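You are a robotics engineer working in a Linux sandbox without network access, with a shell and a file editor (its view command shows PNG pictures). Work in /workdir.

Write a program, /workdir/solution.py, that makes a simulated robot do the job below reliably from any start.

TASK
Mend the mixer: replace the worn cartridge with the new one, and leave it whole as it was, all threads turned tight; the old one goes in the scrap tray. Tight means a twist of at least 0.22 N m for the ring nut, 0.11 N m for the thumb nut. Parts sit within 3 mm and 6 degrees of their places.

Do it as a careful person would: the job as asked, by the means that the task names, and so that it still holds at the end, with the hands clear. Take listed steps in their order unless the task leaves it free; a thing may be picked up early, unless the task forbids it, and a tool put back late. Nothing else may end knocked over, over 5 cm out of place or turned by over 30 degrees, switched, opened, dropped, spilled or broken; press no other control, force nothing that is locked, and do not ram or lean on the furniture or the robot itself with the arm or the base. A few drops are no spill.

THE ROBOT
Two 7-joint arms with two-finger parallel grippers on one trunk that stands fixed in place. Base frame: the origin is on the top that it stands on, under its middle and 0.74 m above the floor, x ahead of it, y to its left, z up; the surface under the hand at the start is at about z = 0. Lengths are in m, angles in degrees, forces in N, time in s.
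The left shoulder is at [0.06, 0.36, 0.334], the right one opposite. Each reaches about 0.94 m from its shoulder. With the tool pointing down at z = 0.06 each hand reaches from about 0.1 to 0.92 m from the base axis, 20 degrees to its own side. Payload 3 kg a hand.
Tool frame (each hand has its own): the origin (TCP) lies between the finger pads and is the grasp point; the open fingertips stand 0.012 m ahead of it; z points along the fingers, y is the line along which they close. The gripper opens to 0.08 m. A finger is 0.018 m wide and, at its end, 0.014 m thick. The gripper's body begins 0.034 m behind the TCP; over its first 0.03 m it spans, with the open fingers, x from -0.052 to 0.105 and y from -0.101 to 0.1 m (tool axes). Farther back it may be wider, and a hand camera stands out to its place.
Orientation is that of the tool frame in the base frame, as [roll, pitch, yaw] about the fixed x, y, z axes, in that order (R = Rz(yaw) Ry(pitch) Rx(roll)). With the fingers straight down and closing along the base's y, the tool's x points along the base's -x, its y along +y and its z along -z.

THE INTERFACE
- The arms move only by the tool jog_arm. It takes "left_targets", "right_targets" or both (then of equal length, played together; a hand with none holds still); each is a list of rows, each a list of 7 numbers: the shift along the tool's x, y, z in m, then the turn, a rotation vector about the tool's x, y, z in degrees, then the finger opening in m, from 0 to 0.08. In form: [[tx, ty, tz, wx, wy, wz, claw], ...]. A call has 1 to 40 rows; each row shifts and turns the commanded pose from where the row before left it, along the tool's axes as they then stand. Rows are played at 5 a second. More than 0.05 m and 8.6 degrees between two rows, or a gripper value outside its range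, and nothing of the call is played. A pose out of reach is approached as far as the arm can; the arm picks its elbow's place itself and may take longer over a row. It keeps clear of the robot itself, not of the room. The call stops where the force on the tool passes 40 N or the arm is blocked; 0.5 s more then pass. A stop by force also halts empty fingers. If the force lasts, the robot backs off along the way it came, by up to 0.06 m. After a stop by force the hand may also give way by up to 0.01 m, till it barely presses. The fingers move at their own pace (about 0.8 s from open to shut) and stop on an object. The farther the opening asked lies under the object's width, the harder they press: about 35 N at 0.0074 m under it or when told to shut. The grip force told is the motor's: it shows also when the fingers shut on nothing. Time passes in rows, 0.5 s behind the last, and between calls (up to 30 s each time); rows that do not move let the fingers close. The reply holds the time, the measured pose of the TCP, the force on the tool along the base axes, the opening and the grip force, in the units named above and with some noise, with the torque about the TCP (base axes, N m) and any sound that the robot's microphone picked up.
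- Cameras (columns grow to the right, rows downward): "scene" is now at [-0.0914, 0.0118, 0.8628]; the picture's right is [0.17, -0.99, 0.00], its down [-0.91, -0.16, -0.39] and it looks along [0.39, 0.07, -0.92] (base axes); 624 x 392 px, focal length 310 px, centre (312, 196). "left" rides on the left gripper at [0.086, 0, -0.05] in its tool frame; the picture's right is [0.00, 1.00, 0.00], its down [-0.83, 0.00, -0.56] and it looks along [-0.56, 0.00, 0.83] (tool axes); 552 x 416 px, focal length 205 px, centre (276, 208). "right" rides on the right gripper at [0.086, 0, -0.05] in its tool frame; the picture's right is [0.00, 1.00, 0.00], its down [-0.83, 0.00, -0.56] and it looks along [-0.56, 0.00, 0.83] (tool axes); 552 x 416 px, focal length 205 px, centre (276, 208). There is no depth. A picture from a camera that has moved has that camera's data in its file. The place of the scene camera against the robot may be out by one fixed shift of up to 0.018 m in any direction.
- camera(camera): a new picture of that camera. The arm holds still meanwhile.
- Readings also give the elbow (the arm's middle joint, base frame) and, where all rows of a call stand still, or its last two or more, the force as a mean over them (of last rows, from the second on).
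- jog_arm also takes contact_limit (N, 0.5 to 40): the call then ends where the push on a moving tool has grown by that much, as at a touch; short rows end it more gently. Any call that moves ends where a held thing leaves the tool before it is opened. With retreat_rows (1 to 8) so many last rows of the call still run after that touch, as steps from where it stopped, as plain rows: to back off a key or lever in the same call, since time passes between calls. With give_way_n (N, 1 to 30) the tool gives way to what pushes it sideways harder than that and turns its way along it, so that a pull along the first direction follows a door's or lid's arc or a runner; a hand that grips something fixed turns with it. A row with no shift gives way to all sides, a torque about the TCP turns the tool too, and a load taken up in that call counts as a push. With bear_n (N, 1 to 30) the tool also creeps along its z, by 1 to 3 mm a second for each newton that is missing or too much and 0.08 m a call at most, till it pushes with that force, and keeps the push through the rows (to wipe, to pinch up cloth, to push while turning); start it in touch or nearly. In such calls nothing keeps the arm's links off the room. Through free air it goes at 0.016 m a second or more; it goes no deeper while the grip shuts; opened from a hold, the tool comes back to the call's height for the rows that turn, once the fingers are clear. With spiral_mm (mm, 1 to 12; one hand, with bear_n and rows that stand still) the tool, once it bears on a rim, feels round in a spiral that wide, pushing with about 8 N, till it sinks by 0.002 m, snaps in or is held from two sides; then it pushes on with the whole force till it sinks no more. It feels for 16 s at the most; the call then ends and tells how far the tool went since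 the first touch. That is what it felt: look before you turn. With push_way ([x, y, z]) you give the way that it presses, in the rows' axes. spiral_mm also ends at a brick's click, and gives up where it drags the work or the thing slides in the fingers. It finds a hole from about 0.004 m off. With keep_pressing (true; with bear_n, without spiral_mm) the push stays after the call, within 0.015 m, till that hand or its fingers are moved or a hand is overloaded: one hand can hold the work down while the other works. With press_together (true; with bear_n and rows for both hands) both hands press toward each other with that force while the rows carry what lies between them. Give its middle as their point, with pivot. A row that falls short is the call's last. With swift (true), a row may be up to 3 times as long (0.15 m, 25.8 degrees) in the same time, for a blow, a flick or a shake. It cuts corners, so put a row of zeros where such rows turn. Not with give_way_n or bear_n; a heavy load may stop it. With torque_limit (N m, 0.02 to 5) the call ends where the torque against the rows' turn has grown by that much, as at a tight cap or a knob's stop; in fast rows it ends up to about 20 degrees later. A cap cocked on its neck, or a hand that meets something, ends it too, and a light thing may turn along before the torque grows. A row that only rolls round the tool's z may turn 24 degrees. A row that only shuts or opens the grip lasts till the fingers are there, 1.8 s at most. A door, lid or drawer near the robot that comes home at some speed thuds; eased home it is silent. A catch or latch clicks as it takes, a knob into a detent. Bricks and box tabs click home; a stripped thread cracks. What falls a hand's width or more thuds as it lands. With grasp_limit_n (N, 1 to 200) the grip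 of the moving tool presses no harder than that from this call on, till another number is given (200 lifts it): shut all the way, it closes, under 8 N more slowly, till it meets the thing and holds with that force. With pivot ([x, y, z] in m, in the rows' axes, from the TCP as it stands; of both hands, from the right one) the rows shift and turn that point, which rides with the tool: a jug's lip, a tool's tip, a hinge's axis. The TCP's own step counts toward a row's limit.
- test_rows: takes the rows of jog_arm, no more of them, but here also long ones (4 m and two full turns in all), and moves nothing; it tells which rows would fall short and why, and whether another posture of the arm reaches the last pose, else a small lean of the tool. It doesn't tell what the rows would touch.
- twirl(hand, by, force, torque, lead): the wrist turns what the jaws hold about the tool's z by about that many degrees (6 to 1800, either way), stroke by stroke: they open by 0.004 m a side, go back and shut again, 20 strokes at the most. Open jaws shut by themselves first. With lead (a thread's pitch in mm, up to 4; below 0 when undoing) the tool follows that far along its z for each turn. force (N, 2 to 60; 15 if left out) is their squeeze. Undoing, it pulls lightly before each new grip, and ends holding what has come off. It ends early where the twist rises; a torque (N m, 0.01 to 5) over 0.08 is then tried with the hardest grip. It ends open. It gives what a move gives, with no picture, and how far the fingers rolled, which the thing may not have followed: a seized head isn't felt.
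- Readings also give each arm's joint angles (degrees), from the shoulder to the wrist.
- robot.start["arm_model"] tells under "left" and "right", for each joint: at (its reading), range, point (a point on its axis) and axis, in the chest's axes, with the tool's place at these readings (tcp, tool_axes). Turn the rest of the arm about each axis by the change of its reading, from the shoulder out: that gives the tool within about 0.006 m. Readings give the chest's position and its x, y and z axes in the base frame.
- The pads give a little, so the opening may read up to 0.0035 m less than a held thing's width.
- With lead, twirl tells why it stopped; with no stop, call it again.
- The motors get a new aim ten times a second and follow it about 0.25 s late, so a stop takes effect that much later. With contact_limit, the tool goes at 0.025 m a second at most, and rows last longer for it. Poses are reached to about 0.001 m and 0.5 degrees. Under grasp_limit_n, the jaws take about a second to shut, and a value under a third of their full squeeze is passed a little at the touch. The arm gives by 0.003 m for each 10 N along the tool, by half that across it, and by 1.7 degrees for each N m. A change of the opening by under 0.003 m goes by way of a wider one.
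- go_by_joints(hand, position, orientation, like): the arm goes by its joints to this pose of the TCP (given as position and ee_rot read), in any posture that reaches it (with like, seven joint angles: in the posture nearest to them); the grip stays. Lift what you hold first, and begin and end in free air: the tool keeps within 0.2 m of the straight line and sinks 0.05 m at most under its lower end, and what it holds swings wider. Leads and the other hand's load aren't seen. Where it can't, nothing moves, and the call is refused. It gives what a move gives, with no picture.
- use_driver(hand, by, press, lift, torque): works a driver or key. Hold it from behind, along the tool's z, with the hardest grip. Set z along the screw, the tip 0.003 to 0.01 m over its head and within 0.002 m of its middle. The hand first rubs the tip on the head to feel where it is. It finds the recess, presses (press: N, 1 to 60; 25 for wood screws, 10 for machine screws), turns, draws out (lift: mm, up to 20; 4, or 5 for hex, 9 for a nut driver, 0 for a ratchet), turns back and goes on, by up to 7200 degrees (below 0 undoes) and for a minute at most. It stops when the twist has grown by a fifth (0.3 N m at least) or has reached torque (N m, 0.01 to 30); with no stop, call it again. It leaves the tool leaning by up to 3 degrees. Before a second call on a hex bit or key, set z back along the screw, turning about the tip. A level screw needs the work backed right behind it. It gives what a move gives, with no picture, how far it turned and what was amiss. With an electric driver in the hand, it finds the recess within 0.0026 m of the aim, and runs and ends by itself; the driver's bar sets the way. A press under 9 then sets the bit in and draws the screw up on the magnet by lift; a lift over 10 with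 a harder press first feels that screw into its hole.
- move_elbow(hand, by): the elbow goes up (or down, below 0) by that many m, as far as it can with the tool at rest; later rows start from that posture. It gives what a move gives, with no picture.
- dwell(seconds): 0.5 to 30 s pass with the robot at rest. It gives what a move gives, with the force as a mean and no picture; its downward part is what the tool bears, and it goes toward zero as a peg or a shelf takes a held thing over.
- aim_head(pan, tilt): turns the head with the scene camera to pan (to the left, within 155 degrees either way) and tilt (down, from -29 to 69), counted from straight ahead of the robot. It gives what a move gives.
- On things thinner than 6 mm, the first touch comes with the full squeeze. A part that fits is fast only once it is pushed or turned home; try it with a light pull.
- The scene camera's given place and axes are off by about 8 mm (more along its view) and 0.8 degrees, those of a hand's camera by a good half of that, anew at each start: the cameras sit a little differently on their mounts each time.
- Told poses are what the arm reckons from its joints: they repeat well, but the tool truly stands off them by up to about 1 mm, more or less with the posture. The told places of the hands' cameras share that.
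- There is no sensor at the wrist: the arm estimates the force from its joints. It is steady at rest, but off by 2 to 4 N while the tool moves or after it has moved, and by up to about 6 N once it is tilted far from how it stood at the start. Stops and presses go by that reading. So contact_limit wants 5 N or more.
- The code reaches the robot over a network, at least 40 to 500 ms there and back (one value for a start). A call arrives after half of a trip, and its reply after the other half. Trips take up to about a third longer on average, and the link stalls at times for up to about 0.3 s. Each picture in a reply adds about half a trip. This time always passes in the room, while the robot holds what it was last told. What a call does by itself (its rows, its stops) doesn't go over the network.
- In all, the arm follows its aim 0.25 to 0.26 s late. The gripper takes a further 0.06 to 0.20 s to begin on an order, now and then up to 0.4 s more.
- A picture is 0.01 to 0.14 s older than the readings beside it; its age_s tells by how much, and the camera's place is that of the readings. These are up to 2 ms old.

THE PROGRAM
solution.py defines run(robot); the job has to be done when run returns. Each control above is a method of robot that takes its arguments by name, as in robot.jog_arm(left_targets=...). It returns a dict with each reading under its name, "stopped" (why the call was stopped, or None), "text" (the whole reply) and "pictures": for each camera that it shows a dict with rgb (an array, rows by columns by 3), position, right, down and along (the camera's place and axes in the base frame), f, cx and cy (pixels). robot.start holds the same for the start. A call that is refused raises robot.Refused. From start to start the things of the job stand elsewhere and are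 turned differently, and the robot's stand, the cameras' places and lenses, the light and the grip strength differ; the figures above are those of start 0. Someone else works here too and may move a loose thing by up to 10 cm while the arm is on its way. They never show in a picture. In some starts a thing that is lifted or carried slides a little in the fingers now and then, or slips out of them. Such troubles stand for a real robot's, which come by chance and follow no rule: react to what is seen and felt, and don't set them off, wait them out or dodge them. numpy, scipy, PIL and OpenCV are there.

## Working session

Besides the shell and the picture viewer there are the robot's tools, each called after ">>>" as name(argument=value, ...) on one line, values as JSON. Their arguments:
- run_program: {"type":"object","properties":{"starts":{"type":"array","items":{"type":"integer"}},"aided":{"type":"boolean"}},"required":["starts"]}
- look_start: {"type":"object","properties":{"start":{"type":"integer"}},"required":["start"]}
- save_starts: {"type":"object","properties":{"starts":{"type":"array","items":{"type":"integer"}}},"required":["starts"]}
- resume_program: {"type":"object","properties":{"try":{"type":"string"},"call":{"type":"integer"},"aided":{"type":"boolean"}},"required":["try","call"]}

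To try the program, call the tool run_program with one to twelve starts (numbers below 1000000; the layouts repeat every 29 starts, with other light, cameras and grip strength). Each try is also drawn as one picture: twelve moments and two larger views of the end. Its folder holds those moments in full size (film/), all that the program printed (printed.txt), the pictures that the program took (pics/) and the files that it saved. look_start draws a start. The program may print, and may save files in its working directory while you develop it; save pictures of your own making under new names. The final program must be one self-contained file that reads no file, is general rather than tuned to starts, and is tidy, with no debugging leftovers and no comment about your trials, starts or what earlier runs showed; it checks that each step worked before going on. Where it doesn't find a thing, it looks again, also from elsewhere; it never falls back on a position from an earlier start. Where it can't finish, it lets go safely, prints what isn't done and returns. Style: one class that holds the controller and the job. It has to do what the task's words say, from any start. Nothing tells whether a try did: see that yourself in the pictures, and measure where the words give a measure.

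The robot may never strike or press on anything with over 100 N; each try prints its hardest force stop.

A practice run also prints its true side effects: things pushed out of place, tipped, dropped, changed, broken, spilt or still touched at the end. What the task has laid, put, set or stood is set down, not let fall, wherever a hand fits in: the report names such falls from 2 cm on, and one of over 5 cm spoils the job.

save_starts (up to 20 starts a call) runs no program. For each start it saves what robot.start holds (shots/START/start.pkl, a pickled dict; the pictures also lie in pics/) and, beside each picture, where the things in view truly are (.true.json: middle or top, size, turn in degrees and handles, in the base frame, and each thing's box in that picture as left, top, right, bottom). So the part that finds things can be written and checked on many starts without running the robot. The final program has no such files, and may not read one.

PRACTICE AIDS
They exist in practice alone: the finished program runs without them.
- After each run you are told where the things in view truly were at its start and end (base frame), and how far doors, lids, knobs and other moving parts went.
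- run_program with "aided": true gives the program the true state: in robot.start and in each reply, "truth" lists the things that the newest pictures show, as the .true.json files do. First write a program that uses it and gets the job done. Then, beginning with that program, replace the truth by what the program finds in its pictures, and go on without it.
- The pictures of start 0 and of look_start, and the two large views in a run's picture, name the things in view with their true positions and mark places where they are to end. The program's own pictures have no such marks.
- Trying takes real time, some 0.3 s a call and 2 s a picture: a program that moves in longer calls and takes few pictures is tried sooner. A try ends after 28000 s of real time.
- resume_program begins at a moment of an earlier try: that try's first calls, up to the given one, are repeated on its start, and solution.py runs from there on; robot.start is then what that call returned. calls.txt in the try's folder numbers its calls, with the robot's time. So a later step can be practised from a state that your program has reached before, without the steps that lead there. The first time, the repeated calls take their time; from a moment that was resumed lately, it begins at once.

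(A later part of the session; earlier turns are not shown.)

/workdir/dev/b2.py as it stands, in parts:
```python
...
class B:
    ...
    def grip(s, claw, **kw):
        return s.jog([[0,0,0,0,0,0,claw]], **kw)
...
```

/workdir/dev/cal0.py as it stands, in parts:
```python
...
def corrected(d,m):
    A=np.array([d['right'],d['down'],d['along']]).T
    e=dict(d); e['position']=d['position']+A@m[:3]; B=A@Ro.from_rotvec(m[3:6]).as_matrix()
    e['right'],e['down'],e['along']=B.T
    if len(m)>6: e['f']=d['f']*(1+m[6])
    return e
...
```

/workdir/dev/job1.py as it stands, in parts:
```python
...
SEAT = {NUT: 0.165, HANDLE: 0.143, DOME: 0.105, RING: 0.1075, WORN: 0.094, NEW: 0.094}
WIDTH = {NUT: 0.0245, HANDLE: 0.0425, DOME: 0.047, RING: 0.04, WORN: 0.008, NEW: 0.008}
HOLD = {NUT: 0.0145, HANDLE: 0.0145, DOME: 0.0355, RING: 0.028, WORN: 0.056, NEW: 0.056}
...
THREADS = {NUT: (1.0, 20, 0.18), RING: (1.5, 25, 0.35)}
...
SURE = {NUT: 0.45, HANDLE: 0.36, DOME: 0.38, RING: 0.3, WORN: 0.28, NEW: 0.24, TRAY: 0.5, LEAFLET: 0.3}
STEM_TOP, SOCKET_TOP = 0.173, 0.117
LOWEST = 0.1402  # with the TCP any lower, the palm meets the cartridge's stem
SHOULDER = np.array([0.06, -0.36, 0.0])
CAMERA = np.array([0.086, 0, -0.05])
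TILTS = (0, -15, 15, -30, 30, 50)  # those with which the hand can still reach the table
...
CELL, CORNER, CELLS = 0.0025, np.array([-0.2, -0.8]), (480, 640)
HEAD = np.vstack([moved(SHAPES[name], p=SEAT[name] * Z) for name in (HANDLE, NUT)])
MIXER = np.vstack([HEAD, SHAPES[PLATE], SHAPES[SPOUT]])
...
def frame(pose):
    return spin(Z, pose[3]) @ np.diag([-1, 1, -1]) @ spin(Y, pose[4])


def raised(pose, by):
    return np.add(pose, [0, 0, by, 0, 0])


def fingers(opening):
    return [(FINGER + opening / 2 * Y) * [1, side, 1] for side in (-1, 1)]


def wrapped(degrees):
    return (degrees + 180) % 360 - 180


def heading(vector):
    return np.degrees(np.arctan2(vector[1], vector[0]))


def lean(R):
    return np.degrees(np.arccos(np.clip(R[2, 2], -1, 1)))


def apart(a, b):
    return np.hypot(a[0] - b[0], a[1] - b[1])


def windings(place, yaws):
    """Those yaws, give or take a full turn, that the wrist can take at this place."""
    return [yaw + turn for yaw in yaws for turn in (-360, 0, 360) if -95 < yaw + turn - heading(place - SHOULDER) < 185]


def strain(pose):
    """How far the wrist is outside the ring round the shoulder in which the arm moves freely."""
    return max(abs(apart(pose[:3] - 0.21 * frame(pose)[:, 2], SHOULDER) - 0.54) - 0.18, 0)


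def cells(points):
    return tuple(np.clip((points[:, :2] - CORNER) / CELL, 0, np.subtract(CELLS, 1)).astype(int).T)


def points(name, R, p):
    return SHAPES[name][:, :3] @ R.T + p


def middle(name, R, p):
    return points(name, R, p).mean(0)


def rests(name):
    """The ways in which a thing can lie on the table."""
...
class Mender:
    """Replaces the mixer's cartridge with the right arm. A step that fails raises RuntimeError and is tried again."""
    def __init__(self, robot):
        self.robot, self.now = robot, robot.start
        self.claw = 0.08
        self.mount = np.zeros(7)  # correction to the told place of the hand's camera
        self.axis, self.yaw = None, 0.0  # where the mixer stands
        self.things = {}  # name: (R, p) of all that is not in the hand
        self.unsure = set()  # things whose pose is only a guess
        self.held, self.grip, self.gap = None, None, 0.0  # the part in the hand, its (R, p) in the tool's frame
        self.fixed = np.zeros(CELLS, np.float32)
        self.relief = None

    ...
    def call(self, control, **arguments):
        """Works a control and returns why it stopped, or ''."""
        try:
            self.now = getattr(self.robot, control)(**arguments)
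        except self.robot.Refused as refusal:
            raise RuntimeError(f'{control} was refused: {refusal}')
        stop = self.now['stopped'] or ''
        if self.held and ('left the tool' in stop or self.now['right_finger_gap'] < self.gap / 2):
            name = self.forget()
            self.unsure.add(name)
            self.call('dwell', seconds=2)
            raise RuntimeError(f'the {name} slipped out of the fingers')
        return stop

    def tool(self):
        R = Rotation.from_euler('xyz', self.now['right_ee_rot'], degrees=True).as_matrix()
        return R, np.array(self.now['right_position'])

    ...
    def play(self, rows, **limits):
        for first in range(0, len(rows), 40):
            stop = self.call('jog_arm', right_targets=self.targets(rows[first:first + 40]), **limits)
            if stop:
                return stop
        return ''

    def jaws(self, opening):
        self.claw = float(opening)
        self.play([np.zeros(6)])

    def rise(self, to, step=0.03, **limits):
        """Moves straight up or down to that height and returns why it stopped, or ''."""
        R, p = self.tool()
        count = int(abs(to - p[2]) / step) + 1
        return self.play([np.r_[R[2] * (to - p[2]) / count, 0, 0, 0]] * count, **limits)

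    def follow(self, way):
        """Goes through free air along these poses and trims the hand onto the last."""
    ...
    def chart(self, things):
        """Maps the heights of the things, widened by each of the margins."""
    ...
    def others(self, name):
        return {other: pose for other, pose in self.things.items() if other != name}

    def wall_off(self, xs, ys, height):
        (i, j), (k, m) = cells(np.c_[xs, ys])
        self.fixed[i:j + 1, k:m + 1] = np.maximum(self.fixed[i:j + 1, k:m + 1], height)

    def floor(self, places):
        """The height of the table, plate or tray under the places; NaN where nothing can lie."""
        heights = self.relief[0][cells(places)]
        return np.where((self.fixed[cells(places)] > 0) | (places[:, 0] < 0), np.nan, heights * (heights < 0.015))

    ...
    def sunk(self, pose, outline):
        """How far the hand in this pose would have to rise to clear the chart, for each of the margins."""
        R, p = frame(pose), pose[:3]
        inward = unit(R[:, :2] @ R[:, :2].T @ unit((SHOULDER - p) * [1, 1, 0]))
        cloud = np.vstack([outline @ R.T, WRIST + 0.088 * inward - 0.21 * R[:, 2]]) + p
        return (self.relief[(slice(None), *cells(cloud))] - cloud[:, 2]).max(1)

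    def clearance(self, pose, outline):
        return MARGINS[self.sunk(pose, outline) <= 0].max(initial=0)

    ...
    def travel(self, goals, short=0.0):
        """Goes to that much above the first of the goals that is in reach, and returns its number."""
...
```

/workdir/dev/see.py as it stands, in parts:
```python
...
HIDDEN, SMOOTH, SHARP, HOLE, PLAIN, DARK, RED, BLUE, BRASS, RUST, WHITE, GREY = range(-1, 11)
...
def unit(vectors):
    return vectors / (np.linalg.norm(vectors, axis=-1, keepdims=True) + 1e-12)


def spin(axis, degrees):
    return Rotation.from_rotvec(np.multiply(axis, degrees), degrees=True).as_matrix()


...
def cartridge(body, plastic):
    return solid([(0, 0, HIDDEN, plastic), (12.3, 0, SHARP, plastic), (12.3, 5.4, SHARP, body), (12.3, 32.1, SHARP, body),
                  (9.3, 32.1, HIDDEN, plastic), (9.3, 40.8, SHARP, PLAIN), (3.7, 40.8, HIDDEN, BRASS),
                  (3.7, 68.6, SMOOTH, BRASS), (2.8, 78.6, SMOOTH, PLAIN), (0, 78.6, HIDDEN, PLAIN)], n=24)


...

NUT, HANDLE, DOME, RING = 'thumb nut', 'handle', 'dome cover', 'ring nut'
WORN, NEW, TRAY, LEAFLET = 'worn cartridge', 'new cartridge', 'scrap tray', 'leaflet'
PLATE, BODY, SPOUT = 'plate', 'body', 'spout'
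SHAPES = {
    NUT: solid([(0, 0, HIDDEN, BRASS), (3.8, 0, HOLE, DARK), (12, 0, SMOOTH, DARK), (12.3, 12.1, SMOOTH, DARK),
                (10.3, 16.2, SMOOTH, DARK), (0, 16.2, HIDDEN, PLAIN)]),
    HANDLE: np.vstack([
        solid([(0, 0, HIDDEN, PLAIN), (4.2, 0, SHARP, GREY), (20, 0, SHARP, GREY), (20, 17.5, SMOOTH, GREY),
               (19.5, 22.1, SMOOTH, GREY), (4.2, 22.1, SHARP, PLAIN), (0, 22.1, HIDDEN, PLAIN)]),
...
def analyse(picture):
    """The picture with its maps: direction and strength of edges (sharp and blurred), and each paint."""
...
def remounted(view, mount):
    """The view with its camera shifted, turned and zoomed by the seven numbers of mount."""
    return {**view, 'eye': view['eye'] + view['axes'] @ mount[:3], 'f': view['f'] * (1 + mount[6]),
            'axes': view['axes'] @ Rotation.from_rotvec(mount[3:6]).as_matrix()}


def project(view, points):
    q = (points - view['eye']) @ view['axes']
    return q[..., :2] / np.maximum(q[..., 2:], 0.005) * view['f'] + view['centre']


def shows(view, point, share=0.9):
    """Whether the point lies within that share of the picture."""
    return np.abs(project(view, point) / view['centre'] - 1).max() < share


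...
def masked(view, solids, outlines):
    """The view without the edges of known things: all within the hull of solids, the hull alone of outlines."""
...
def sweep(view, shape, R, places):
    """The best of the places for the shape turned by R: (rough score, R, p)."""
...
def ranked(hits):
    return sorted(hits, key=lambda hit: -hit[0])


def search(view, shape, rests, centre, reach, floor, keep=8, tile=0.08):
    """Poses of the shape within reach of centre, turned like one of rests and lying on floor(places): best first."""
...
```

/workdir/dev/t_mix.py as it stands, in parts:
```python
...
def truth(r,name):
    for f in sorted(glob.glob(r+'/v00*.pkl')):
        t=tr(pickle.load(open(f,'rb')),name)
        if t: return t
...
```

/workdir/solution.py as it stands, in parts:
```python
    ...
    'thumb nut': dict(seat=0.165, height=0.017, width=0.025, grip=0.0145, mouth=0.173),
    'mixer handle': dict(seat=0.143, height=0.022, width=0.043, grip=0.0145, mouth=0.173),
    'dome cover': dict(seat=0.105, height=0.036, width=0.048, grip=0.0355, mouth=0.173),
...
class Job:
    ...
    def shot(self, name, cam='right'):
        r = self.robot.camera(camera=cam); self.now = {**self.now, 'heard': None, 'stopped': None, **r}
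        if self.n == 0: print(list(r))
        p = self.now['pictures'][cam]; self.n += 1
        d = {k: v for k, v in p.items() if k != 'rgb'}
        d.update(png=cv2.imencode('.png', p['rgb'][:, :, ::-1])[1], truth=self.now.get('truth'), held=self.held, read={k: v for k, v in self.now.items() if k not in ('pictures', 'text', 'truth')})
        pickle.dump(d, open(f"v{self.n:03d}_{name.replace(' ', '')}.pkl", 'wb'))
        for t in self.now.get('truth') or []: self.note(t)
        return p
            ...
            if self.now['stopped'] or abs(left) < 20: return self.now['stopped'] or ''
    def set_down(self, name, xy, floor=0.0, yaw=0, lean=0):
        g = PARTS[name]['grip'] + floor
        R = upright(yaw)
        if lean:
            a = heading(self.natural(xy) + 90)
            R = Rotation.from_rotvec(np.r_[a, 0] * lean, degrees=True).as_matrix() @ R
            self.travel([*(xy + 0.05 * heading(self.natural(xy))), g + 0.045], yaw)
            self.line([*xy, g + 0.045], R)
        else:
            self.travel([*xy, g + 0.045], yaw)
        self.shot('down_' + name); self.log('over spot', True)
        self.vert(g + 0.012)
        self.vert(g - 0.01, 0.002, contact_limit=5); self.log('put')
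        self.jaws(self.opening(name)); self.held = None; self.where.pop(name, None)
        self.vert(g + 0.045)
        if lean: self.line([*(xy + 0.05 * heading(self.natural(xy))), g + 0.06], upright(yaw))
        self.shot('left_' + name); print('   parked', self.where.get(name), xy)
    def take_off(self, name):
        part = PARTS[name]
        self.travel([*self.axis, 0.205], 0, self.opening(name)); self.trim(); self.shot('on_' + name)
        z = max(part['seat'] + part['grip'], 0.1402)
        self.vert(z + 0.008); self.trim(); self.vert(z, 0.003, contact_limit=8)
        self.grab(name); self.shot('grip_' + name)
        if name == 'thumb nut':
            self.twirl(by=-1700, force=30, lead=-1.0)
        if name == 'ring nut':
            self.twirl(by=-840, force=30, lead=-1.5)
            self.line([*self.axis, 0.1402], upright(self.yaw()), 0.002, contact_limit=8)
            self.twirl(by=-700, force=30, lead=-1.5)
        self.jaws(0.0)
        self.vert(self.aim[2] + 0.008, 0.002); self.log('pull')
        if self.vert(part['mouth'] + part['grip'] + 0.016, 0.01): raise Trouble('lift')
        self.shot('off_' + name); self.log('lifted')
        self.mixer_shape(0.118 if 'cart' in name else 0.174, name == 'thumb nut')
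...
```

```bash
cd /workdir/dev; cat > job2.py <<'E'

    # The eye

    def look(self):
        picture = self.robot.camera(camera='right')['pictures']['right']
        R, p = self.tool()
        hand = fingers(self.now['right_finger_gap']) + ([points(self.held, *self.grip)] if self.held else [])
        return {**remounted(analyse(picture), self.mount), 'hand': [piece @ R.T + p for piece in hand]}

    def uncluttered(self, view, name):
        known = {other: points(other, *pose) for other, pose in self.others(name).items() if other not in self.unsure}
        outlines = [known.pop(flat) for flat in (PLATE, TRAY) if flat in known]
        return masked(view, view['hand'] + list(known.values()), outlines)

    def hidden(self, eye, point):
        ray = np.linspace(eye, point, 80)[:-2]
        return (self.relief[0][cells(ray)] > ray[:, 2] + 0.002).any()

    def look_at(self, name, point, height, yaw):
        """Looks down at the point from about that height and yaw, where nothing else hides it."""
        self.chart(self.others(name))
        distance = apart(point, SHOULDER)
        place = point + unit((point - SHOULDER) * [1, 1, 0]) * (np.clip(distance, 0.38, 0.74) - distance)
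        outline, stands = self.outline(self.claw), []
        for turn, back in itertools.product(windings(place, self.yaw + np.arange(0, 360, 30)), (0, 0.06)):
            pose = np.r_[place[:2] - back * spin(Z, turn)[:2, 0], height, turn, 0]
            lift = max(self.sunk(pose, outline)[-1] + 0.014, 0)
            blocked = self.hidden(pose[:3] + lift * Z + frame(pose) @ CAMERA, point)
            stands.append((abs(wrapped(turn - yaw)) / 1000 + back + lift + 5 * strain(pose) + blocked, raised(pose, lift)))
        self.travel([pose for _, pose in sorted(stands, key=lambda stand: stand[0])])
        return self.look()

    def on_mixer(self, p):
        return apart(p, self.axis) < 0.02 and p[2] > 0.06

    def worth(self, name, hit):
        """The score of a hit, scaled so that 1 counts as found; on the mixer much of a part is hidden."""
        return hit[0] / SURE[name] * (1.5 if self.on_mixer(hit[2]) else 1)

    def recheck(self, name, view, worth=0.7):
        """Whether the thing shows where it is thought to be; its pose is then corrected."""
        hit = refine([view], SHAPES[name], *self.things[name], 0.005, turns=[Z] * (name in (HANDLE, TRAY)))
        if self.worth(name, hit) > worth:
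            self.things[name] = hit[1:]
        return self.worth(name, hit) > worth

    def refresh(self, view):
        """Follows the loose things that someone has moved; returns whether there was one."""
        self.chart(self.things)
        changed = False
        for name, (R, p) in list(self.things.items()):
            top = np.r_[middle(name, R, p)[:2], points(name, R, p)[:, 2].max()]
            if name not in SURE or name == LEAFLET or name in self.unsure or self.on_mixer(p) or lean(R) > 8:
                continue
            if not shows(view, top) or self.hidden(view['eye'], top) or self.recheck(name, view, 0.6):
                continue
            level = [T for T in rests(name) if lean(T) < 1]
            hits = search(self.uncluttered(view, name), SHAPES[name], level, top, 0.12, self.floor)
            if hits and self.worth(name, hits[0]) > 0.9:
                self.things[name], changed = hits[0][1:], True
        return changed

    def candidates(self, name, view, centre, reach):
        """Poses in which the thing may show, on the table or on the mixer: best first."""
        self.chart(self.others(name))
        hits = search(self.uncluttered(view, name), SHAPES[name], rests(name), centre, reach, self.floor, keep=12)
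        if name in SEAT and apart(centre, self.axis) < reach and shows(view, self.axis + 0.14 * Z):
            places = self.axis + np.arange(SEAT[name], 0.18, 0.002)[:, None] * Z
            _, R, p = ranked(sweep(view, SHAPES[name], R, places) for R in rests(name) if lean(R) < 1)[0]
            hits.append(refine([view], SHAPES[name], R, p, 0.003, LEVEL, LEVEL))
        return sorted(hits, key=lambda hit: -self.worth(name, hit))

    def examine(self, name, R, p):
        """Looks closely from two sides and returns whether the thing is there; its pose is then noted."""
        self.things[name], centre = (R, p), middle(name, R, p)
        height = 0.21 if name == TRAY or self.on_mixer(p) else 0.11
        views = [self.look_at(name, centre, height, self.pose()[3] + turn) for turn in (0, 120)]
        hits = [hit for view in views for hit in self.candidates(name, view, centre, 0.03)[:4]]
        hits = [refine(views, SHAPES[name], R, p, 0.004, LEVEL, LEVEL, 8) for _, R, p in hits]
        best = max(hits, key=lambda hit: self.worth(name, hit), default=None)
        if best is None or self.worth(name, best) < 1:
            return False
        _, R, p = best
        if lean(R) < 6 and abs(p[2] - self.floor(p[None])[0]) < 0.003:
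            _, R, p = refine(views, SHAPES[name], spin(Z, heading(R[:, 0])), np.r_[p[:2], self.floor(p[None])], 0.002)
        self.things[name] = R, p
        self.unsure.discard(name)
        return True

    def locate(self, name):
        """Finds a thing where it was, else round there, else anywhere on the table."""
        guess, yaw = middle(name, *self.things[name]) + 0.01 * Z, self.pose()[3]
        looks = [(guess, 0.22, 0, 0.16), (guess, 0.24, 180, 0.2), (guess, 0.3, 90, 0.28), (guess, 0.3, -90, 0.28)]
        table = [np.array([x, y, 0.02]) for x in (0.2, 0.45) for y in (-0.45, -0.15, 0.15, 0.4)]
        looks += [(place, 0.3, turn, 0.24) for turn in (0, 180) for place in sorted(table, key=lambda q: apart(q, guess))]
        refuted = []
        for centre, height, turn, reach in looks:
            view = self.look_at(name, centre, height, yaw + turn)
            if name not in self.unsure and self.recheck(name, view):
                self.refresh(view)
                return
            self.unsure.add(name)
            for hit in self.candidates(name, view, centre, reach):
                place = middle(name, *hit[1:])
                if self.worth(name, hit) > 0.65 and all(np.linalg.norm(place - other) > 0.025 for other in refuted):
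                    if self.examine(name, *hit[1:]):
                        return
                    refuted.append(place)
                    break
        raise RuntimeError(f'the {name} is nowhere to be seen')

    def find_mixer(self, view):
        """Poses of the whole mixer under each thing that looks like its thumb nut."""
        near = np.array(list(itertools.product((-0.004, 0, 0.004), (-0.004, 0, 0.004), [-SEAT[NUT]])))
        shape, hits = MIXER[MIXER[:, 12] != GREY], []
        for _, _, p in search(view, SHAPES[NUT], [LEVEL], 0.35 * X, 0.4, lambda places: 0 * places[:, 0] + SEAT[NUT], 5):
            _, R, p = ranked(sweep(view, shape, spin(Z, yaw), p + near) for yaw in range(0, 360, 6))[0]
            hits.append(refine([view], shape, R, p, 0.006, turns=[Z], swing=3))
        return hits

    def find(self, name, views, centre, reach):
        """The hit for a thing that the views agree on best."""
        self.chart(self.others(name))
        hits = [hit for view in views for hit in search(view, SHAPES[name], rests(name), centre, reach, self.floor, 5)[:2]]
        support = [sum(refine([view], SHAPES[name], R, p, 0.008)[0] for view in views if shows(view, middle(name, R, p)))
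                   for _, R, p in hits]
        return hits[int(np.argmax(support))] if hits else (0, LEVEL, centre)

    def place_mixer(self, axis, yaw):
        self.axis, self.yaw = np.r_[axis[:2], 0], yaw
        for name in (PLATE, BODY, SPOUT, WORN, RING, DOME, HANDLE, NUT):
            self.things[name] = spin(Z, yaw), self.axis + SEAT.get(name, 0) * Z

    def calibrate(self, views):
        """Finds the mixer's axis and the camera's true mount together, from views all round the mixer."""
        targets = ((HEAD, np.array([[0, 0.015, 0.17], [0, -0.015, 0.17], [-0.03, 0, 0.165], [0.01, 0, 0.175]]), 1.0),
                   (SHAPES[PLATE], np.array(list(itertools.product((-0.04, 0.04), (-0.05, 0.05), [0.012]))), 0.7))

        def errors(x, marks):
            placed = [(view, corners @ spin(Z, x[9]).T + [*x[7:9], 0], *rest) for view, corners, *rest in marks]
            misses = [weight * (project(remounted(view, x[:7]), corners) - pixels) for view, corners, pixels, weight in placed]
            return np.r_[np.ravel(misses), x[:7] / np.repeat([0.01, 0.02], [3, 4])]

        x = np.r_[np.zeros(7), self.axis[:2], self.yaw]
        for span in (0.02, 0.005, 0.002, 0.002):
            marks = []
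            for view, (shape, corners, weight) in itertools.product(views, targets):
                trial, edges = remounted(view, x[:7]), shape[shape[:, 12] < PLAIN]
                score, R, p = refine([trial], edges, spin(Z, x[9]), np.r_[x[7:9], 0], span, turns=[Z], swing=1.5)
                if score > 0.2:
                    marks.append((view, corners, project(trial, corners @ R.T + p), weight))
            x = least_squares(errors, x, loss='cauchy', f_scale=0.7, x_scale=[0.01] * 9 + [0.6], args=(marks,)).x
        if len(marks) < 9 or np.median(np.abs(errors(x, marks))) > 0.6:
            raise RuntimeError('the views of the mixer do not agree')
        self.mount = x[:7]
        self.place_mixer(x[7:9], x[9])

    def survey(self):
        """Finds the mixer, the leaflet behind it, the tray and the new cartridge."""
        self.mount, self.fixed[:], views, hits = np.zeros(7), 0, [], []
        for xs, ys, height in ROBOT:
            self.wall_off(xs, ys, height)
        self.rise(0.36)
        for stand in OVERVIEW:
            self.follow(list(np.linspace(self.pose(), stand, 4)[1:]))
            views.append(self.look())
            hits = ranked(hits + self.find_mixer(views[-1]))
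            if len(views) >= 3 and hits and hits[0][0] > 0.22:
                break
        if not hits:
            raise RuntimeError('the mixer is nowhere to be seen')
        self.place_mixer(hits[0][2], heading(hits[0][1][:, 0]))
        self.things[LEAFLET] = self.find(LEAFLET, views, self.axis + 0.24 * X, 0.28)[1:]
        self.wall_off((max(points(LEAFLET, *self.things[LEAFLET])[:, 0].max() + 0.04, self.axis[0] + 0.2), 1), (-1, 1), 1)
        for turn, height in ((180, 0.27), (180, 0.21), (90, 0.21), (0, 0.21), (0, 0.27)):
            views.append(self.look_at(None, self.axis + 0.19 * Z, height, self.yaw + turn))
        self.calibrate(views)
        views = [remounted(view, self.mount) for view in views]
        for name in (TRAY, NEW):
            hit = self.find(name, [self.uncluttered(view, name) for view in views[:4]], 0.35 * X, 0.44)
            self.things[name] = hit[1:]
            if self.worth(name, hit) < 0.75:
                self.locate(name)
E
cat > job3.py <<'E'

    # The hand

    def close_on(self, name):
        self.jaws(0)
        self.gap = self.now['right_finger_gap']
        if abs(self.gap - WIDTH[name]) > 0.003:
            self.unsure.add(name)
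            raise RuntimeError(f'the fingers did not meet the {name}')
        (R, p), (T, q) = self.tool(), self.things.pop(name)
        self.held, self.grip = name, (R.T @ T, R.T @ (q - p) * [1, 0, 1])

    def load(self):
        """The pose of the part in the hand."""
        R, p = self.tool()
        return R @ self.grip[0], p + R @ self.grip[1]

    def forget(self):
        """Notes that the part is no longer in the hand, and returns its name."""
        name, self.things[self.held], self.held = self.held, self.load(), None
        return name

    def open_for(self, name):
        self.opening = max(WIDTH[name], 0.014) + 0.02
        self.jaws(self.opening)

    def feel_down(self, to, force, beyond=0.0):
        """Lowers the hand gently to that height, or so much beyond it, and returns how far above it it came to bear."""
        for _ in range(2):
            self.rise(to - beyond, 0.0025, contact_limit=force)
            if self.tool()[1][2] < to + 0.003:
                break
        return self.tool()[1][2] - to

    def grips(self, name):
        """Ways to take a loose part, best first: (pose, the tilt to set it down with, or None if it is fit for use)."""
        R, p = self.things[name]
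        self.chart(self.others(name))
        along = heading(R[:, 0] if name == HANDLE else R[:, 2])
        yaws = (along, along + 180) if name == HANDLE or 8 < lean(R) < 172 else range(0, 360, 10)
        outline, found = self.outline(self.opening), []
        for yaw, tilt in itertools.product(windings(p, yaws), TILTS):
            pose = np.r_[p + HOLD[name] * R[:, 2], yaw, tilt]
            x, _, z = frame([0, 0, 0, yaw, 0]).T @ R[:, 2]
            needed = 0 if name == WORN else wrapped(180 - heading([z, x]))
            if abs(needed) > 140:
                needed = 90 if tilt < 0 else -90
            then = np.clip(tilt + needed, min(TILTS), max(TILTS))
            then, cost = (then, 1) if abs(tilt + needed - then) < 15 else (tilt, 2)
            if tilt == 0 and lean(R) < 6 or name == WORN:
                then, cost = None, 0
            if tilt or lean(R) > 6:
                centre = pose[:3] if name in (WORN, NEW) else p + SHAPES[name][:, 2].max() / 2 * R[:, 2]
                pose[:3] = centre - 0.006 * frame(pose)[:, 2]
            lift = max(self.sunk(pose, outline)[1] + 0.002, 0)
            if lift < 0.007 and ((points(name, R, p) - pose[:3]) @ frame(pose)[:, 2]).min() > -0.03:
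                pose = raised(pose, lift)
                cost += 2 * strain(pose) - 4 * self.clearance(pose, outline) + abs(tilt) / 500 + abs(yaw - self.yaw) / 1e4
                found.append((cost, pose, then))
        return [way[1:] for way in sorted(found, key=lambda way: way[0])]

    def pick(self, name):
        """Takes a loose part up; returns the tilt to set it down with, or None if it is fit for use."""
        self.open_for(name)
        ways = self.grips(name)
        short = max(points(name, *self.things[name])[:, 2].max() - HOLD[name] + 0.035, 0.045)
        pose, then = ways[self.travel([pose for pose, _ in ways], short)]
        R, p = self.things[name]
        if not self.recheck(name, self.look(), 1 if then is None else 0.8):
            self.unsure.add(name)
            raise RuntimeError(f'the {name} is no longer where it was')
        T, q = self.things[name]
        pose = np.r_[q + T @ R.T @ (pose[:3] - p), pose[3] + heading((T @ R.T)[:, 0]), pose[4]]
        self.follow([raised(pose, short)])
        if self.feel_down(pose[2], 8) > 0.004:
            self.unsure.add(name)
            raise RuntimeError(f'something is in the way of the {name}')
        self.close_on(name)
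        self.rise(pose[2] + 0.04)
        return then

    def spots(self, tilt):
        """Poses in which to set the held part down, best first: the worn cartridge in the tray, others on the table."""
        R, p = self.things[TRAY]
        if self.held == WORN:
            self.chart(self.things)
            places = [p + R @ [x, y, 0.005] for x, y in itertools.product((-0.025, 0, 0.025), repeat=2)]
            tilts, target = TILTS, p
        else:
            self.chart({**self.things, WORN: (R, p)} if self.on_mixer(self.things[WORN][1]) else self.things)
            places = [np.array([x, y, 0]) for x, y in itertools.product(np.arange(0.16, 0.62, 0.03), np.arange(-0.5, 0.4, 0.03))]
            places = [place for place in places if 0.4 < apart(place, SHOULDER) < 0.7]
            tilts, target = [tilt], self.axis
        outline, now, found = self.outline(self.opening), self.pose(), []
        for place, slant in itertools.product(places, tilts):
            height = place[2] + 0.001 - (outline @ frame([0, 0, 0, 0, slant])[2]).min()
            for yaw in windings(place, range(0, 360, 30)):
                pose = np.r_[place[:2], height, yaw, slant]
                room = self.clearance(pose, outline)
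                cost = 0.3 * apart(place, target) + 0.1 * abs(apart(place, SHOULDER) - 0.48) + 2 * strain(pose) - 4 * room
                found += [(cost + abs(slant - now[4]) / 330 + abs(yaw - now[3]) / 1e4, pose)] * int(room > 0)
        return [pose for _, pose in sorted(found, key=lambda spot: spot[0])]

    def set_down(self, tilt=0):
        name = self.held
        for _ in range(4):
            if name == WORN and TRAY in self.unsure:
                self.locate(TRAY)
            spots = self.spots(tilt)
            pose = spots[self.travel(spots, 0.045)]
            view = self.look()
            if name == WORN and not self.recheck(TRAY, view, 0.6):
                self.unsure.add(TRAY)
            elif not self.refresh(view):
                break
        self.rise(pose[2] + 0.012)
        if self.feel_down(pose[2], 5, 0.01) > 0.009:
            raise RuntimeError(f'something is in the way under the {name}')
        R, p = self.things[self.forget()]
        self.open_for(name)
        self.rise(pose[2] + 0.045)
        self.follow([raised(pose, 0.045)])
        self.things[name] = spin(Z, heading(R[:, 0])), np.r_[p[:2], 0.004 * (name == WORN)]
        if lean(R) > 6 or not self.recheck(name, self.look()):
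            self.unsure.add(name)
            self.locate(name)

    # The mixer

    def over_mixer(self, height, yaw):
        return [np.r_[self.axis[:2], height, turn, 0] for turn in windings(self.axis, (yaw, yaw + 180))]

    def twirl(self, **arguments):
        stop = self.call('twirl', hand='right', **arguments)
        self.claw = 0.0 if 'still held' in stop else min(self.now['right_finger_gap'], 0.08)
        return stop

    def take_off(self, name):
        R, p = self.things[name]
        self.open_for(name)
        height = max(p[2] + HOLD[name], LOWEST)
        goals = self.over_mixer(height, heading(R[:, 0]) if name == HANDLE else self.yaw)
        pose = goals[self.travel(goals, 0.21 - height)]
        self.follow([raised(pose, 0.008)])
        if self.feel_down(height, 8) > 0.004:
            self.unsure.add(name)
            raise RuntimeError(f'something is in the way of the {name}')
        if name in THREADS:
            for _ in range(4):
                if 'come off' in self.twirl(by=-840, force=30, lead=-THREADS[name][0]):
                    break
                self.follow([np.r_[pose[:3], self.pose()[3:]]])
            else:
                self.unsure.add(name)
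                raise RuntimeError(f'the {name} does not come off its thread')
        self.things[name] = spin(Z, heading(R[:, 0])), self.tool()[1] - HOLD[name] * Z
        self.close_on(name)
        top = SOCKET_TOP if name in (WORN, NEW) else STEM_TOP
        if self.rise(self.tool()[1][2] + 0.008, 0.002) or self.rise(top + HOLD[name] + 0.018, 0.01):
            raise RuntimeError(f'the {name} sticks')

    def put_on(self, name):
        """Lowers the held part onto the mixer until it is home, or rests on the start of its thread."""
        top = SOCKET_TOP if name == NEW else STEM_TOP
        goals = self.over_mixer(top + self.grip[1][2] + 0.012, self.yaw)
        if name == HANDLE:
            turn = heading(self.load()[0][:, 0]) - self.pose()[3]
            goals = [goal for goal in goals if abs(wrapped(goal[3] + turn - self.yaw)) < 90]
        pose = goals[self.travel(goals)]
        score, R, p = refine([self.look()], SHAPES[name], *self.load(), 0.008, [Z], [Z] * (name == HANDLE), 8)
        if score < 0.12:
            raise RuntimeError(f'the {name} does not sit right in the fingers')
        home = self.tool()[1][2] - p[2] + SEAT[name] + (0.003 * THREADS[name][0] if name in THREADS else 0)
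        if name == HANDLE:
            self.follow([pose + [0, 0, 0, wrapped(self.yaw - heading(R[:, 0])), 0]])
        for slack in (0.0025, 0.0035, 0.0035, 0.0035):
            self.rise(home - 0.004, 0.003, contact_limit=7)
            if self.tool()[1][2] < home + slack:
                break
            self.play([np.zeros(6)] * 5, bear_n=10, spiral_mm=3)
        else:
            raise RuntimeError(f'the {name} does not go home')
        if name not in THREADS:
            self.rise(self.tool()[1][2] - 0.004, 0.002)
            self.rise(self.tool()[1][2] + 0.004)
        self.things[self.forget()] = spin(Z, self.yaw), self.axis + SEAT[name] * Z

    def tighten(self, name):
        """Turns the nut until it resists, and proves that with a slow turn in the hardest grip."""
        pitch, force, torque = THREADS[name]
        if name == RING:
            self.open_for(name)
            self.follow([np.r_[self.axis[:2], LOWEST, self.pose()[3], 0]])
            pitch = 0.2  # the palm has no room to follow the ring down
        for _ in range(4):
            if self.twirl(by=900, force=force, torque=torque, lead=pitch):
                self.jaws(0)
                proved = 'torque grew' in self.play([[0, 0, 0, 0, 0, 1.5]] * 15, torque_limit=torque)
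                self.open_for(name)
                if proved:
                    return
        raise RuntimeError(f'the {name} does not get tight')

    def seated(self, name):
        """Whether the part shows in its place on the mixer, from one side or another."""
        R, p = spin(Z, self.yaw), self.axis + SEAT[name] * Z
        for turn in (0, 90, 180):
            view = self.look_at(None, self.axis + 0.19 * Z, 0.21, self.yaw + turn)
            score, T, q = refine([view], SHAPES[name], R, p, 0.008, [Z], [Z] * (name == HANDLE))
            if score > 0.17 and abs(q[2] - p[2]) < 0.0028 and abs(heading((T @ R.T)[:, 0])) < 4:
                return True
        return False

    # The job

    def in_tray(self):
        R, p = self.things[TRAY]
        return (np.abs((points(WORN, *self.things[WORN]) - p) @ R) < [0.062, 0.072, 0.09]).all()

    def remove(self, name):
        if name in self.unsure:
            self.locate(name)
        if self.on_mixer(self.things[name][1]):
            if name == WORN:
                self.locate(TRAY)
            self.take_off(name)
            self.set_down()

    def scrap(self):
        for name in (TRAY, WORN):
            self.locate(name)
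        if not self.in_tray():
            self.pick(WORN)
            self.set_down()
        if not self.in_tray():
            raise RuntimeError('the worn cartridge is not in the tray')

    def fetch(self, name):
        """Takes the part upright into the hand; one that lies otherwise is first turned over or brought nearer."""
        self.locate(name)
        for _ in range(5):
            if self.on_mixer(self.things[name][1]):
                return self.take_off(name)
            tilt = self.pick(name)
            if tilt is None:
                return None
            self.set_down(tilt)
        raise RuntimeError(f'the {name} does not stay upright')

    def install(self, name):
        self.fetch(name)
        self.put_on(name)
        self.unsure.add(name)
        if name in THREADS:
            self.tighten(name)
        self.open_for(name)
        if not self.seated(name):
            raise RuntimeError(f'the {name} is not in its place')
        self.unsure.discard(name)

    def free_hand(self):
        """Sets down what the hand holds, or lets go of what it has met."""
        if self.held:
            self.set_down(0 if lean(self.grip[0] @ spin(X, 180)) < 15 else self.pose()[4])
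        else:
            self.jaws(max(self.opening, self.claw))

    def insist(self, step, *arguments):
        for attempt in range(TRIES):
            try:
                if attempt:
                    self.free_hand()
                return step(*arguments)
            except RuntimeError as trouble:
                print(f'Trouble: {trouble}.')
        raise RuntimeError(f'{TRIES} attempts failed')

    def stow_left_arm(self):
        self.call('go_by_joints', hand='left', position=[0.36, 0.56, 0.52], orientation=[180, 0, 180],
                  like=[0, -30, -35, 125, -20, 85, -25])

    def withdraw(self):
        """Leaves the hand empty and well above the work."""
        try:
            self.free_hand()
            if self.axis is not None:
                self.travel(self.over_mixer(0.34, self.yaw))
        except RuntimeError as trouble:
            print(f'Trouble: {trouble}.')
            if self.held:
                self.forget()
                self.rise(0, 0.005, contact_limit=6)
            self.jaws(self.opening)
            self.rise(0.34)

    def run(self):
        steps = [('clear the left arm', self.stow_left_arm), ('find the things', self.survey)]
        steps += [(f'take off the {name}', self.remove, name) for name in (NUT, HANDLE, DOME, RING, WORN)]
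        steps += [(f'fit the {name}', self.install, name) for name in (NEW, RING, DOME, HANDLE, NUT)]
        steps += [('leave the worn cartridge in the tray', self.scrap)]
        try:
            while steps:
                self.insist(*steps[0][1:])
                steps.pop(0)
            print('The mixer is mended.')
        except RuntimeError as trouble:
            print(f'Giving up: {trouble}. Not done: {"; ".join(step[0] for step in steps)}.')
        self.withdraw()


def run(robot):
    Mender(robot).run()
E
python - <<'E'
s=open('job1.py').read()
s=s.replace("HEAD = np.vstack(","""ROBOT = (((-0.07, 0.07), (-0.06, 0.06), 0.15), ((-0.09, 0.01), (-0.05, 0.05), 1),  # the head's foot and post
         ((-0.1, 0.16), (0.26, 0.46), 1), ((-0.1, 0.15), (-0.45, -0.27), 0.14))  # the arms' bases
OVERVIEW = np.array([[0.3, -0.1, 0.36, 0, 0], [0.3, 0.1, 0.36, 0, 0], [0.22, 0.05, 0.36, 180, 0],
                     [0.42, 0.15, 0.36, 180, 0], [0.4, -0.1, 0.36, 90, 0], [0.22, 0.15, 0.36, 0, 0]])
TRIES = 6
HEAD = np.vstack(""",1)
s=s.replace("        self.claw = 0.08\n","        self.claw = self.opening = 0.08  # the opening now asked for, and the one that frees the part at hand\n")
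open('job1.py','w').write(s)
s=open('job2.py').read()
s=s.replace("            self.unsure.add(name)\n            self.call('dwell'","XX")
open('job2.py','w').write(s)
E
cat > devtail.py <<'E'


import builtins, pickle, time, traceback, functools
np.set_printoptions(precision=4, suppress=True, linewidth=200)
_log = open('log.txt', 'w')
def log(*a): builtins.print(*a, file=_log, flush=True)
def print(*a): builtins.print(*a); log('PRINT', *a)
_TN = {NUT: 'thumb nut', HANDLE: 'mixer handle', DOME: 'dome cover', RING: 'ring nut', WORN: 'worn cartridge', NEW: 'new cartridge', TRAY: 'scrap', LEAFLET: 'leaflet'}
def _fmt(v):
    if isinstance(v, dict): return 'view'
    if isinstance(v, (list, tuple)):
        if len(v) == 3 and isinstance(v[1], np.ndarray) and v[1].shape == (3, 3): return '(%.2f lean %.0f %s)' % (v[0], lean(v[1]), v[2].round(4))
        return '[%d: %s]' % (len(v), ' '.join(_fmt(q) for q in v[:2]))
    if isinstance(v, np.ndarray): return 'lean %.0f' % lean(v) if v.shape == (3, 3) else str(v.round(4))
    if isinstance(v, float): return '%.4f' % v
    return str(v)[:110]
class Dev(Mender):
    depth = 0; n = 0; truth = {}; label = ''
    def call(self, control, **a):
        try: return super().call(control, **a)
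        finally:
            l = self.now; self.calls = getattr(self, 'calls', 0) + 1
            for t in l.get('truth') or []: self.truth[t['name']] = t
            extra = {k: v for k, v in a.items() if k not in ('right_targets', 'hand', 'like')}
            if extra or l['stopped'] or l.get('heard'):
                t = self.truth.get(_TN.get(self.held)); rel = ''
                if t and l.get('truth'): rel = 'TRUE rel %s tilt %s yaw %s' % (((np.array(t['centre']) - self.tool()[1]) * 1000).round(1), t['tilt'], t['yaw'])
                log('  ' * self.depth + f"> {control} {extra} t={l['time_s']} {self.pose().round(4)} F={l['right_force']} gap={l['right_finger_gap']} {l.get('fingers rolled', '')} {rel} {l.get('heard') or ''} {(l['stopped'] or '').replace('the force on the tool changed by as much as was asked', 'TOUCH').split(';')[0][:140]}")
    def look(self):
        camera = self.robot.camera
        def keep(**a):
            r = camera(**a); p = r['pictures']['right']; self.n += 1
            for t in r.get('truth') or []: self.truth[t['name']] = t
            d = {k: v for k, v in p.items() if k != 'rgb'}
            d.update(png=cv2.imencode('.png', p['rgb'][:, :, ::-1])[1], truth=r.get('truth'), held=self.held, read={k: v for k, v in self.now.items() if k not in ('pictures', 'text', 'truth')},
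                     state={k: getattr(self, k) for k in ('mount', 'axis', 'yaw', 'things', 'unsure', 'held', 'grip', 'gap', 'claw', 'opening')})
            pickle.dump(d, open(f"v{self.n:03d}_{self.label}.pkl", 'wb')); log('  ' * self.depth + f'picture {self.n} at {self.pose().round(3)}')
            return r
        class Proxy:
            camera = staticmethod(keep)
        robot, self.robot = self.robot, Proxy
        try: return super().look()
        finally: self.robot = robot
    def reaches(self, way):
        ok = super().reaches(way)
        if not ok: log('  ' * self.depth + 'unreachable', way[-1].round(3))
        return ok
    def err(self, name):
        t = self.truth.get(_TN.get(name))
        if t is None or name not in self.things: return ''
        R, p = self.things[name]; P = points(name, R, p); c = p + R @ ((SHAPES[name][:, :3].min(0) + SHAPES[name][:, :3].max(0)) / 2)
        return 'ERR %s tilt %s/%.0f' % (((c - np.array(t.get('centre', t.get('top')))) * 1000).round(1), t.get('tilt'), lean(R))
def _wrap(k):
    f = getattr(Mender, k)
    @functools.wraps(f)
    def g(self, *a, **kw):
        big = k in ('survey', 'remove', 'install', 'scrap', 'locate', 'examine', 'pick', 'set_down', 'take_off', 'put_on', 'tighten', 'seated', 'withdraw')
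        old = self.label
        if big:
            log('  ' * self.depth + k, *map(_fmt, a), 't=%s' % self.now['time_s']); self.depth += 1
            self.label = k.replace('_', '') + '_' + str(a[0] if a and isinstance(a[0], str) else self.held).replace(' ', '')
        t0 = time.process_time()
        try:
            r = f(self, *a, **kw)
            name = a[0] if a and isinstance(a[0], str) else None
            if k != 'recheck' or not r or len(a) > 2 and a[2] != 0.6 or len(a) == 2:
                log('  ' * self.depth + '=', k, *([] if big else map(_fmt, a)), '->', _fmt(r), self.err(name) if k in ('recheck', 'examine', 'locate') else '', 'cpu %.1f' % (time.process_time() - t0))
            return r
        finally:
            self.label = old
            if big: self.depth -= 1
    setattr(Dev, k, g)
for _k in 'survey remove install scrap locate examine pick set_down take_off put_on tighten seated withdraw recheck refresh candidates find calibrate grips spots feel_down'.split(): _wrap(_k)
_refine = refine
def refine(*a, **kw):
    r = _refine(*a, **kw)
    import sys
    if sys._getframe(1).f_code.co_name in ('put_on', 'seated', 'recheck'): log('        refine', _fmt(r), 'moved', ((r[2] - a[3]) * 1000).round(1), 'turn %.1f' % heading((r[1] @ a[2].T)[:, 0]))
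    return r
def run(robot):
    j = Dev(robot)
    try: j.run()
    except Exception: print(traceback.format_exc())
    print('t', j.now['time_s'], 'pictures', j.n, 'cpu %.0f' % time.process_time())
E
cat > build.sh <<'E'
#!/bin/bash
cd /workdir/dev; cat see.py job1.py job2.py job3.py > final.py
if [ "$1" = final ]; then cp final.py ../solution.py; else cat final.py devtail.py $1 > ../solution.py; fi
python -c "import ast;ast.parse(open('/workdir/solution.py').read())"; wc -l final.py
E
chmod +x build.sh; ./build.sh; grep -h "^\[in " ../runs/02[34]*/log.txt | awk '{print $2}' | tr -d ']' | tr '\n' ' '
```

```text
989 final.py
20.8 -0.2 -0.8 1.3 -0.4 0.2 -0.4 0.1 0.2 0.4 0.6 20.5 -0.1 0.1 1.3 0.6 0.2 0.3 -0.5 0.9 0.4 0.1 0.3 -0.8 25.5 -0.2 0.5 0.3 0.2 3.2 -0.4 0.3 0.1 0.6 0.4 0.3 0.8 0.1 0.4 0.6 0.4 -0.7 -0.3 0.6 20.8 0.2 -0.1 0.2 0.3 0.3 0.2 -0.1 4.9 5.1 12.9 0.4 0.2 0.3 0.3 0.2 0.3 -0.0 
```

```bash
cd /workdir/dev; python - <<'E'
s=open('job1.py').read()
s=s.replace("""            name = self.forget()
            self.unsure.add(name)
""","""            name = self.forget()
            self.things[name] = LEVEL, self.tool()[1] * [1, 1, 0]
            self.unsure.add(name)
""")
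open('job1.py','w').write(s)
s=open('job3.py').read()
s=s.replace("0 if lean(self.grip[0] @ spin(X, 180)) < 15 else","0 if lean(self.grip[0]) > 165 else")
open('job3.py','w').write(s)
E
./build.sh
```

```text
990 final.py
```

>>> run_program(starts=[0,8], aided=true)

```text
start 0: the program ran to its end; ended at 998 s after 341 calls; force stops 0; side effects: none; picture: runs/029_start0/film.png
truly, at the start (base frame, m): new cartridge middle [0.257, 0.005, 0.04], turned 62.0 degrees; dome cover middle [0.322, 0.13, 0.123], turned -90.0 degrees; mixer handle middle [0.289, 0.13, 0.156], turned -90.0 degrees; thumb nut middle [0.322, 0.13, 0.174], turned -90.0 degrees; scrap top [0.264, -0.135, 0.004], turned -78.0 degrees; leaflet middle [0.569, 0.02, 0.133], turned -82.0 degrees; scrap tray middle [0.264, -0.135, 0.014], turned -78.0 degrees
truly, at the end (base frame, m): dome cover middle [0.322, 0.13, 0.123], turned -91.0 degrees; mixer handle middle [0.289, 0.13, 0.156], turned -90.0 degrees; thumb nut middle [0.322, 0.13, 0.174], turned 109.0 degrees; worn cartridge middle [0.254, -0.139, 0.044], turned -60.0 degrees; scrap top [0.264, -0.135, 0.004], turned -78.0 degrees; leaflet middle [0.569, 0.02, 0.133], turned -82.0 degrees; scrap tray middle [0.264, -0.135, 0.014], turned -78.0 degrees
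The mixer is mended.
t 997.6 pictures 46 cpu 31

start 8: the program ran to its end; ended at 959 s after 317 calls; force stops 0; side effects: none; picture: runs/029_start8/film.png
truly, at the start (base frame, m): new cartridge middle [0.474, 0.044, 0.04], turned 83.0 degrees; dome cover middle [0.372, 0.08, 0.123], turned -90.0 degrees; mixer handle middle [0.339, 0.08, 0.156], turned -90.0 degrees; thumb nut middle [0.372, 0.08, 0.174], turned -90.0 degrees; scrap top [0.176, -0.147, 0.004], turned -83.0 degrees; leaflet middle [0.641, 0.091, 0.133], turned -96.0 degrees
truly, at the end (base frame, m): new cartridge middle [0.372, 0.08, 0.133], turned 161.0 degrees; dome cover middle [0.372, 0.08, 0.123], turned -90.0 degrees; mixer handle middle [0.339, 0.08, 0.156], turned -89.0 degrees; thumb nut middle [0.372, 0.08, 0.174], turned 151.0 degrees; worn cartridge middle [0.207, -0.106, 0.017], turned -48.0 degrees; scrap top [0.176, -0.147, 0.004], turned -83.0 degrees; leaflet middle [0.641, 0.091, 0.133], turned -96.0 degrees; scrap tray middle [0.176, -0.147, 0.014], turned -83.0 degrees
The mixer is mended.
t 958.8 pictures 44 cpu 29
```

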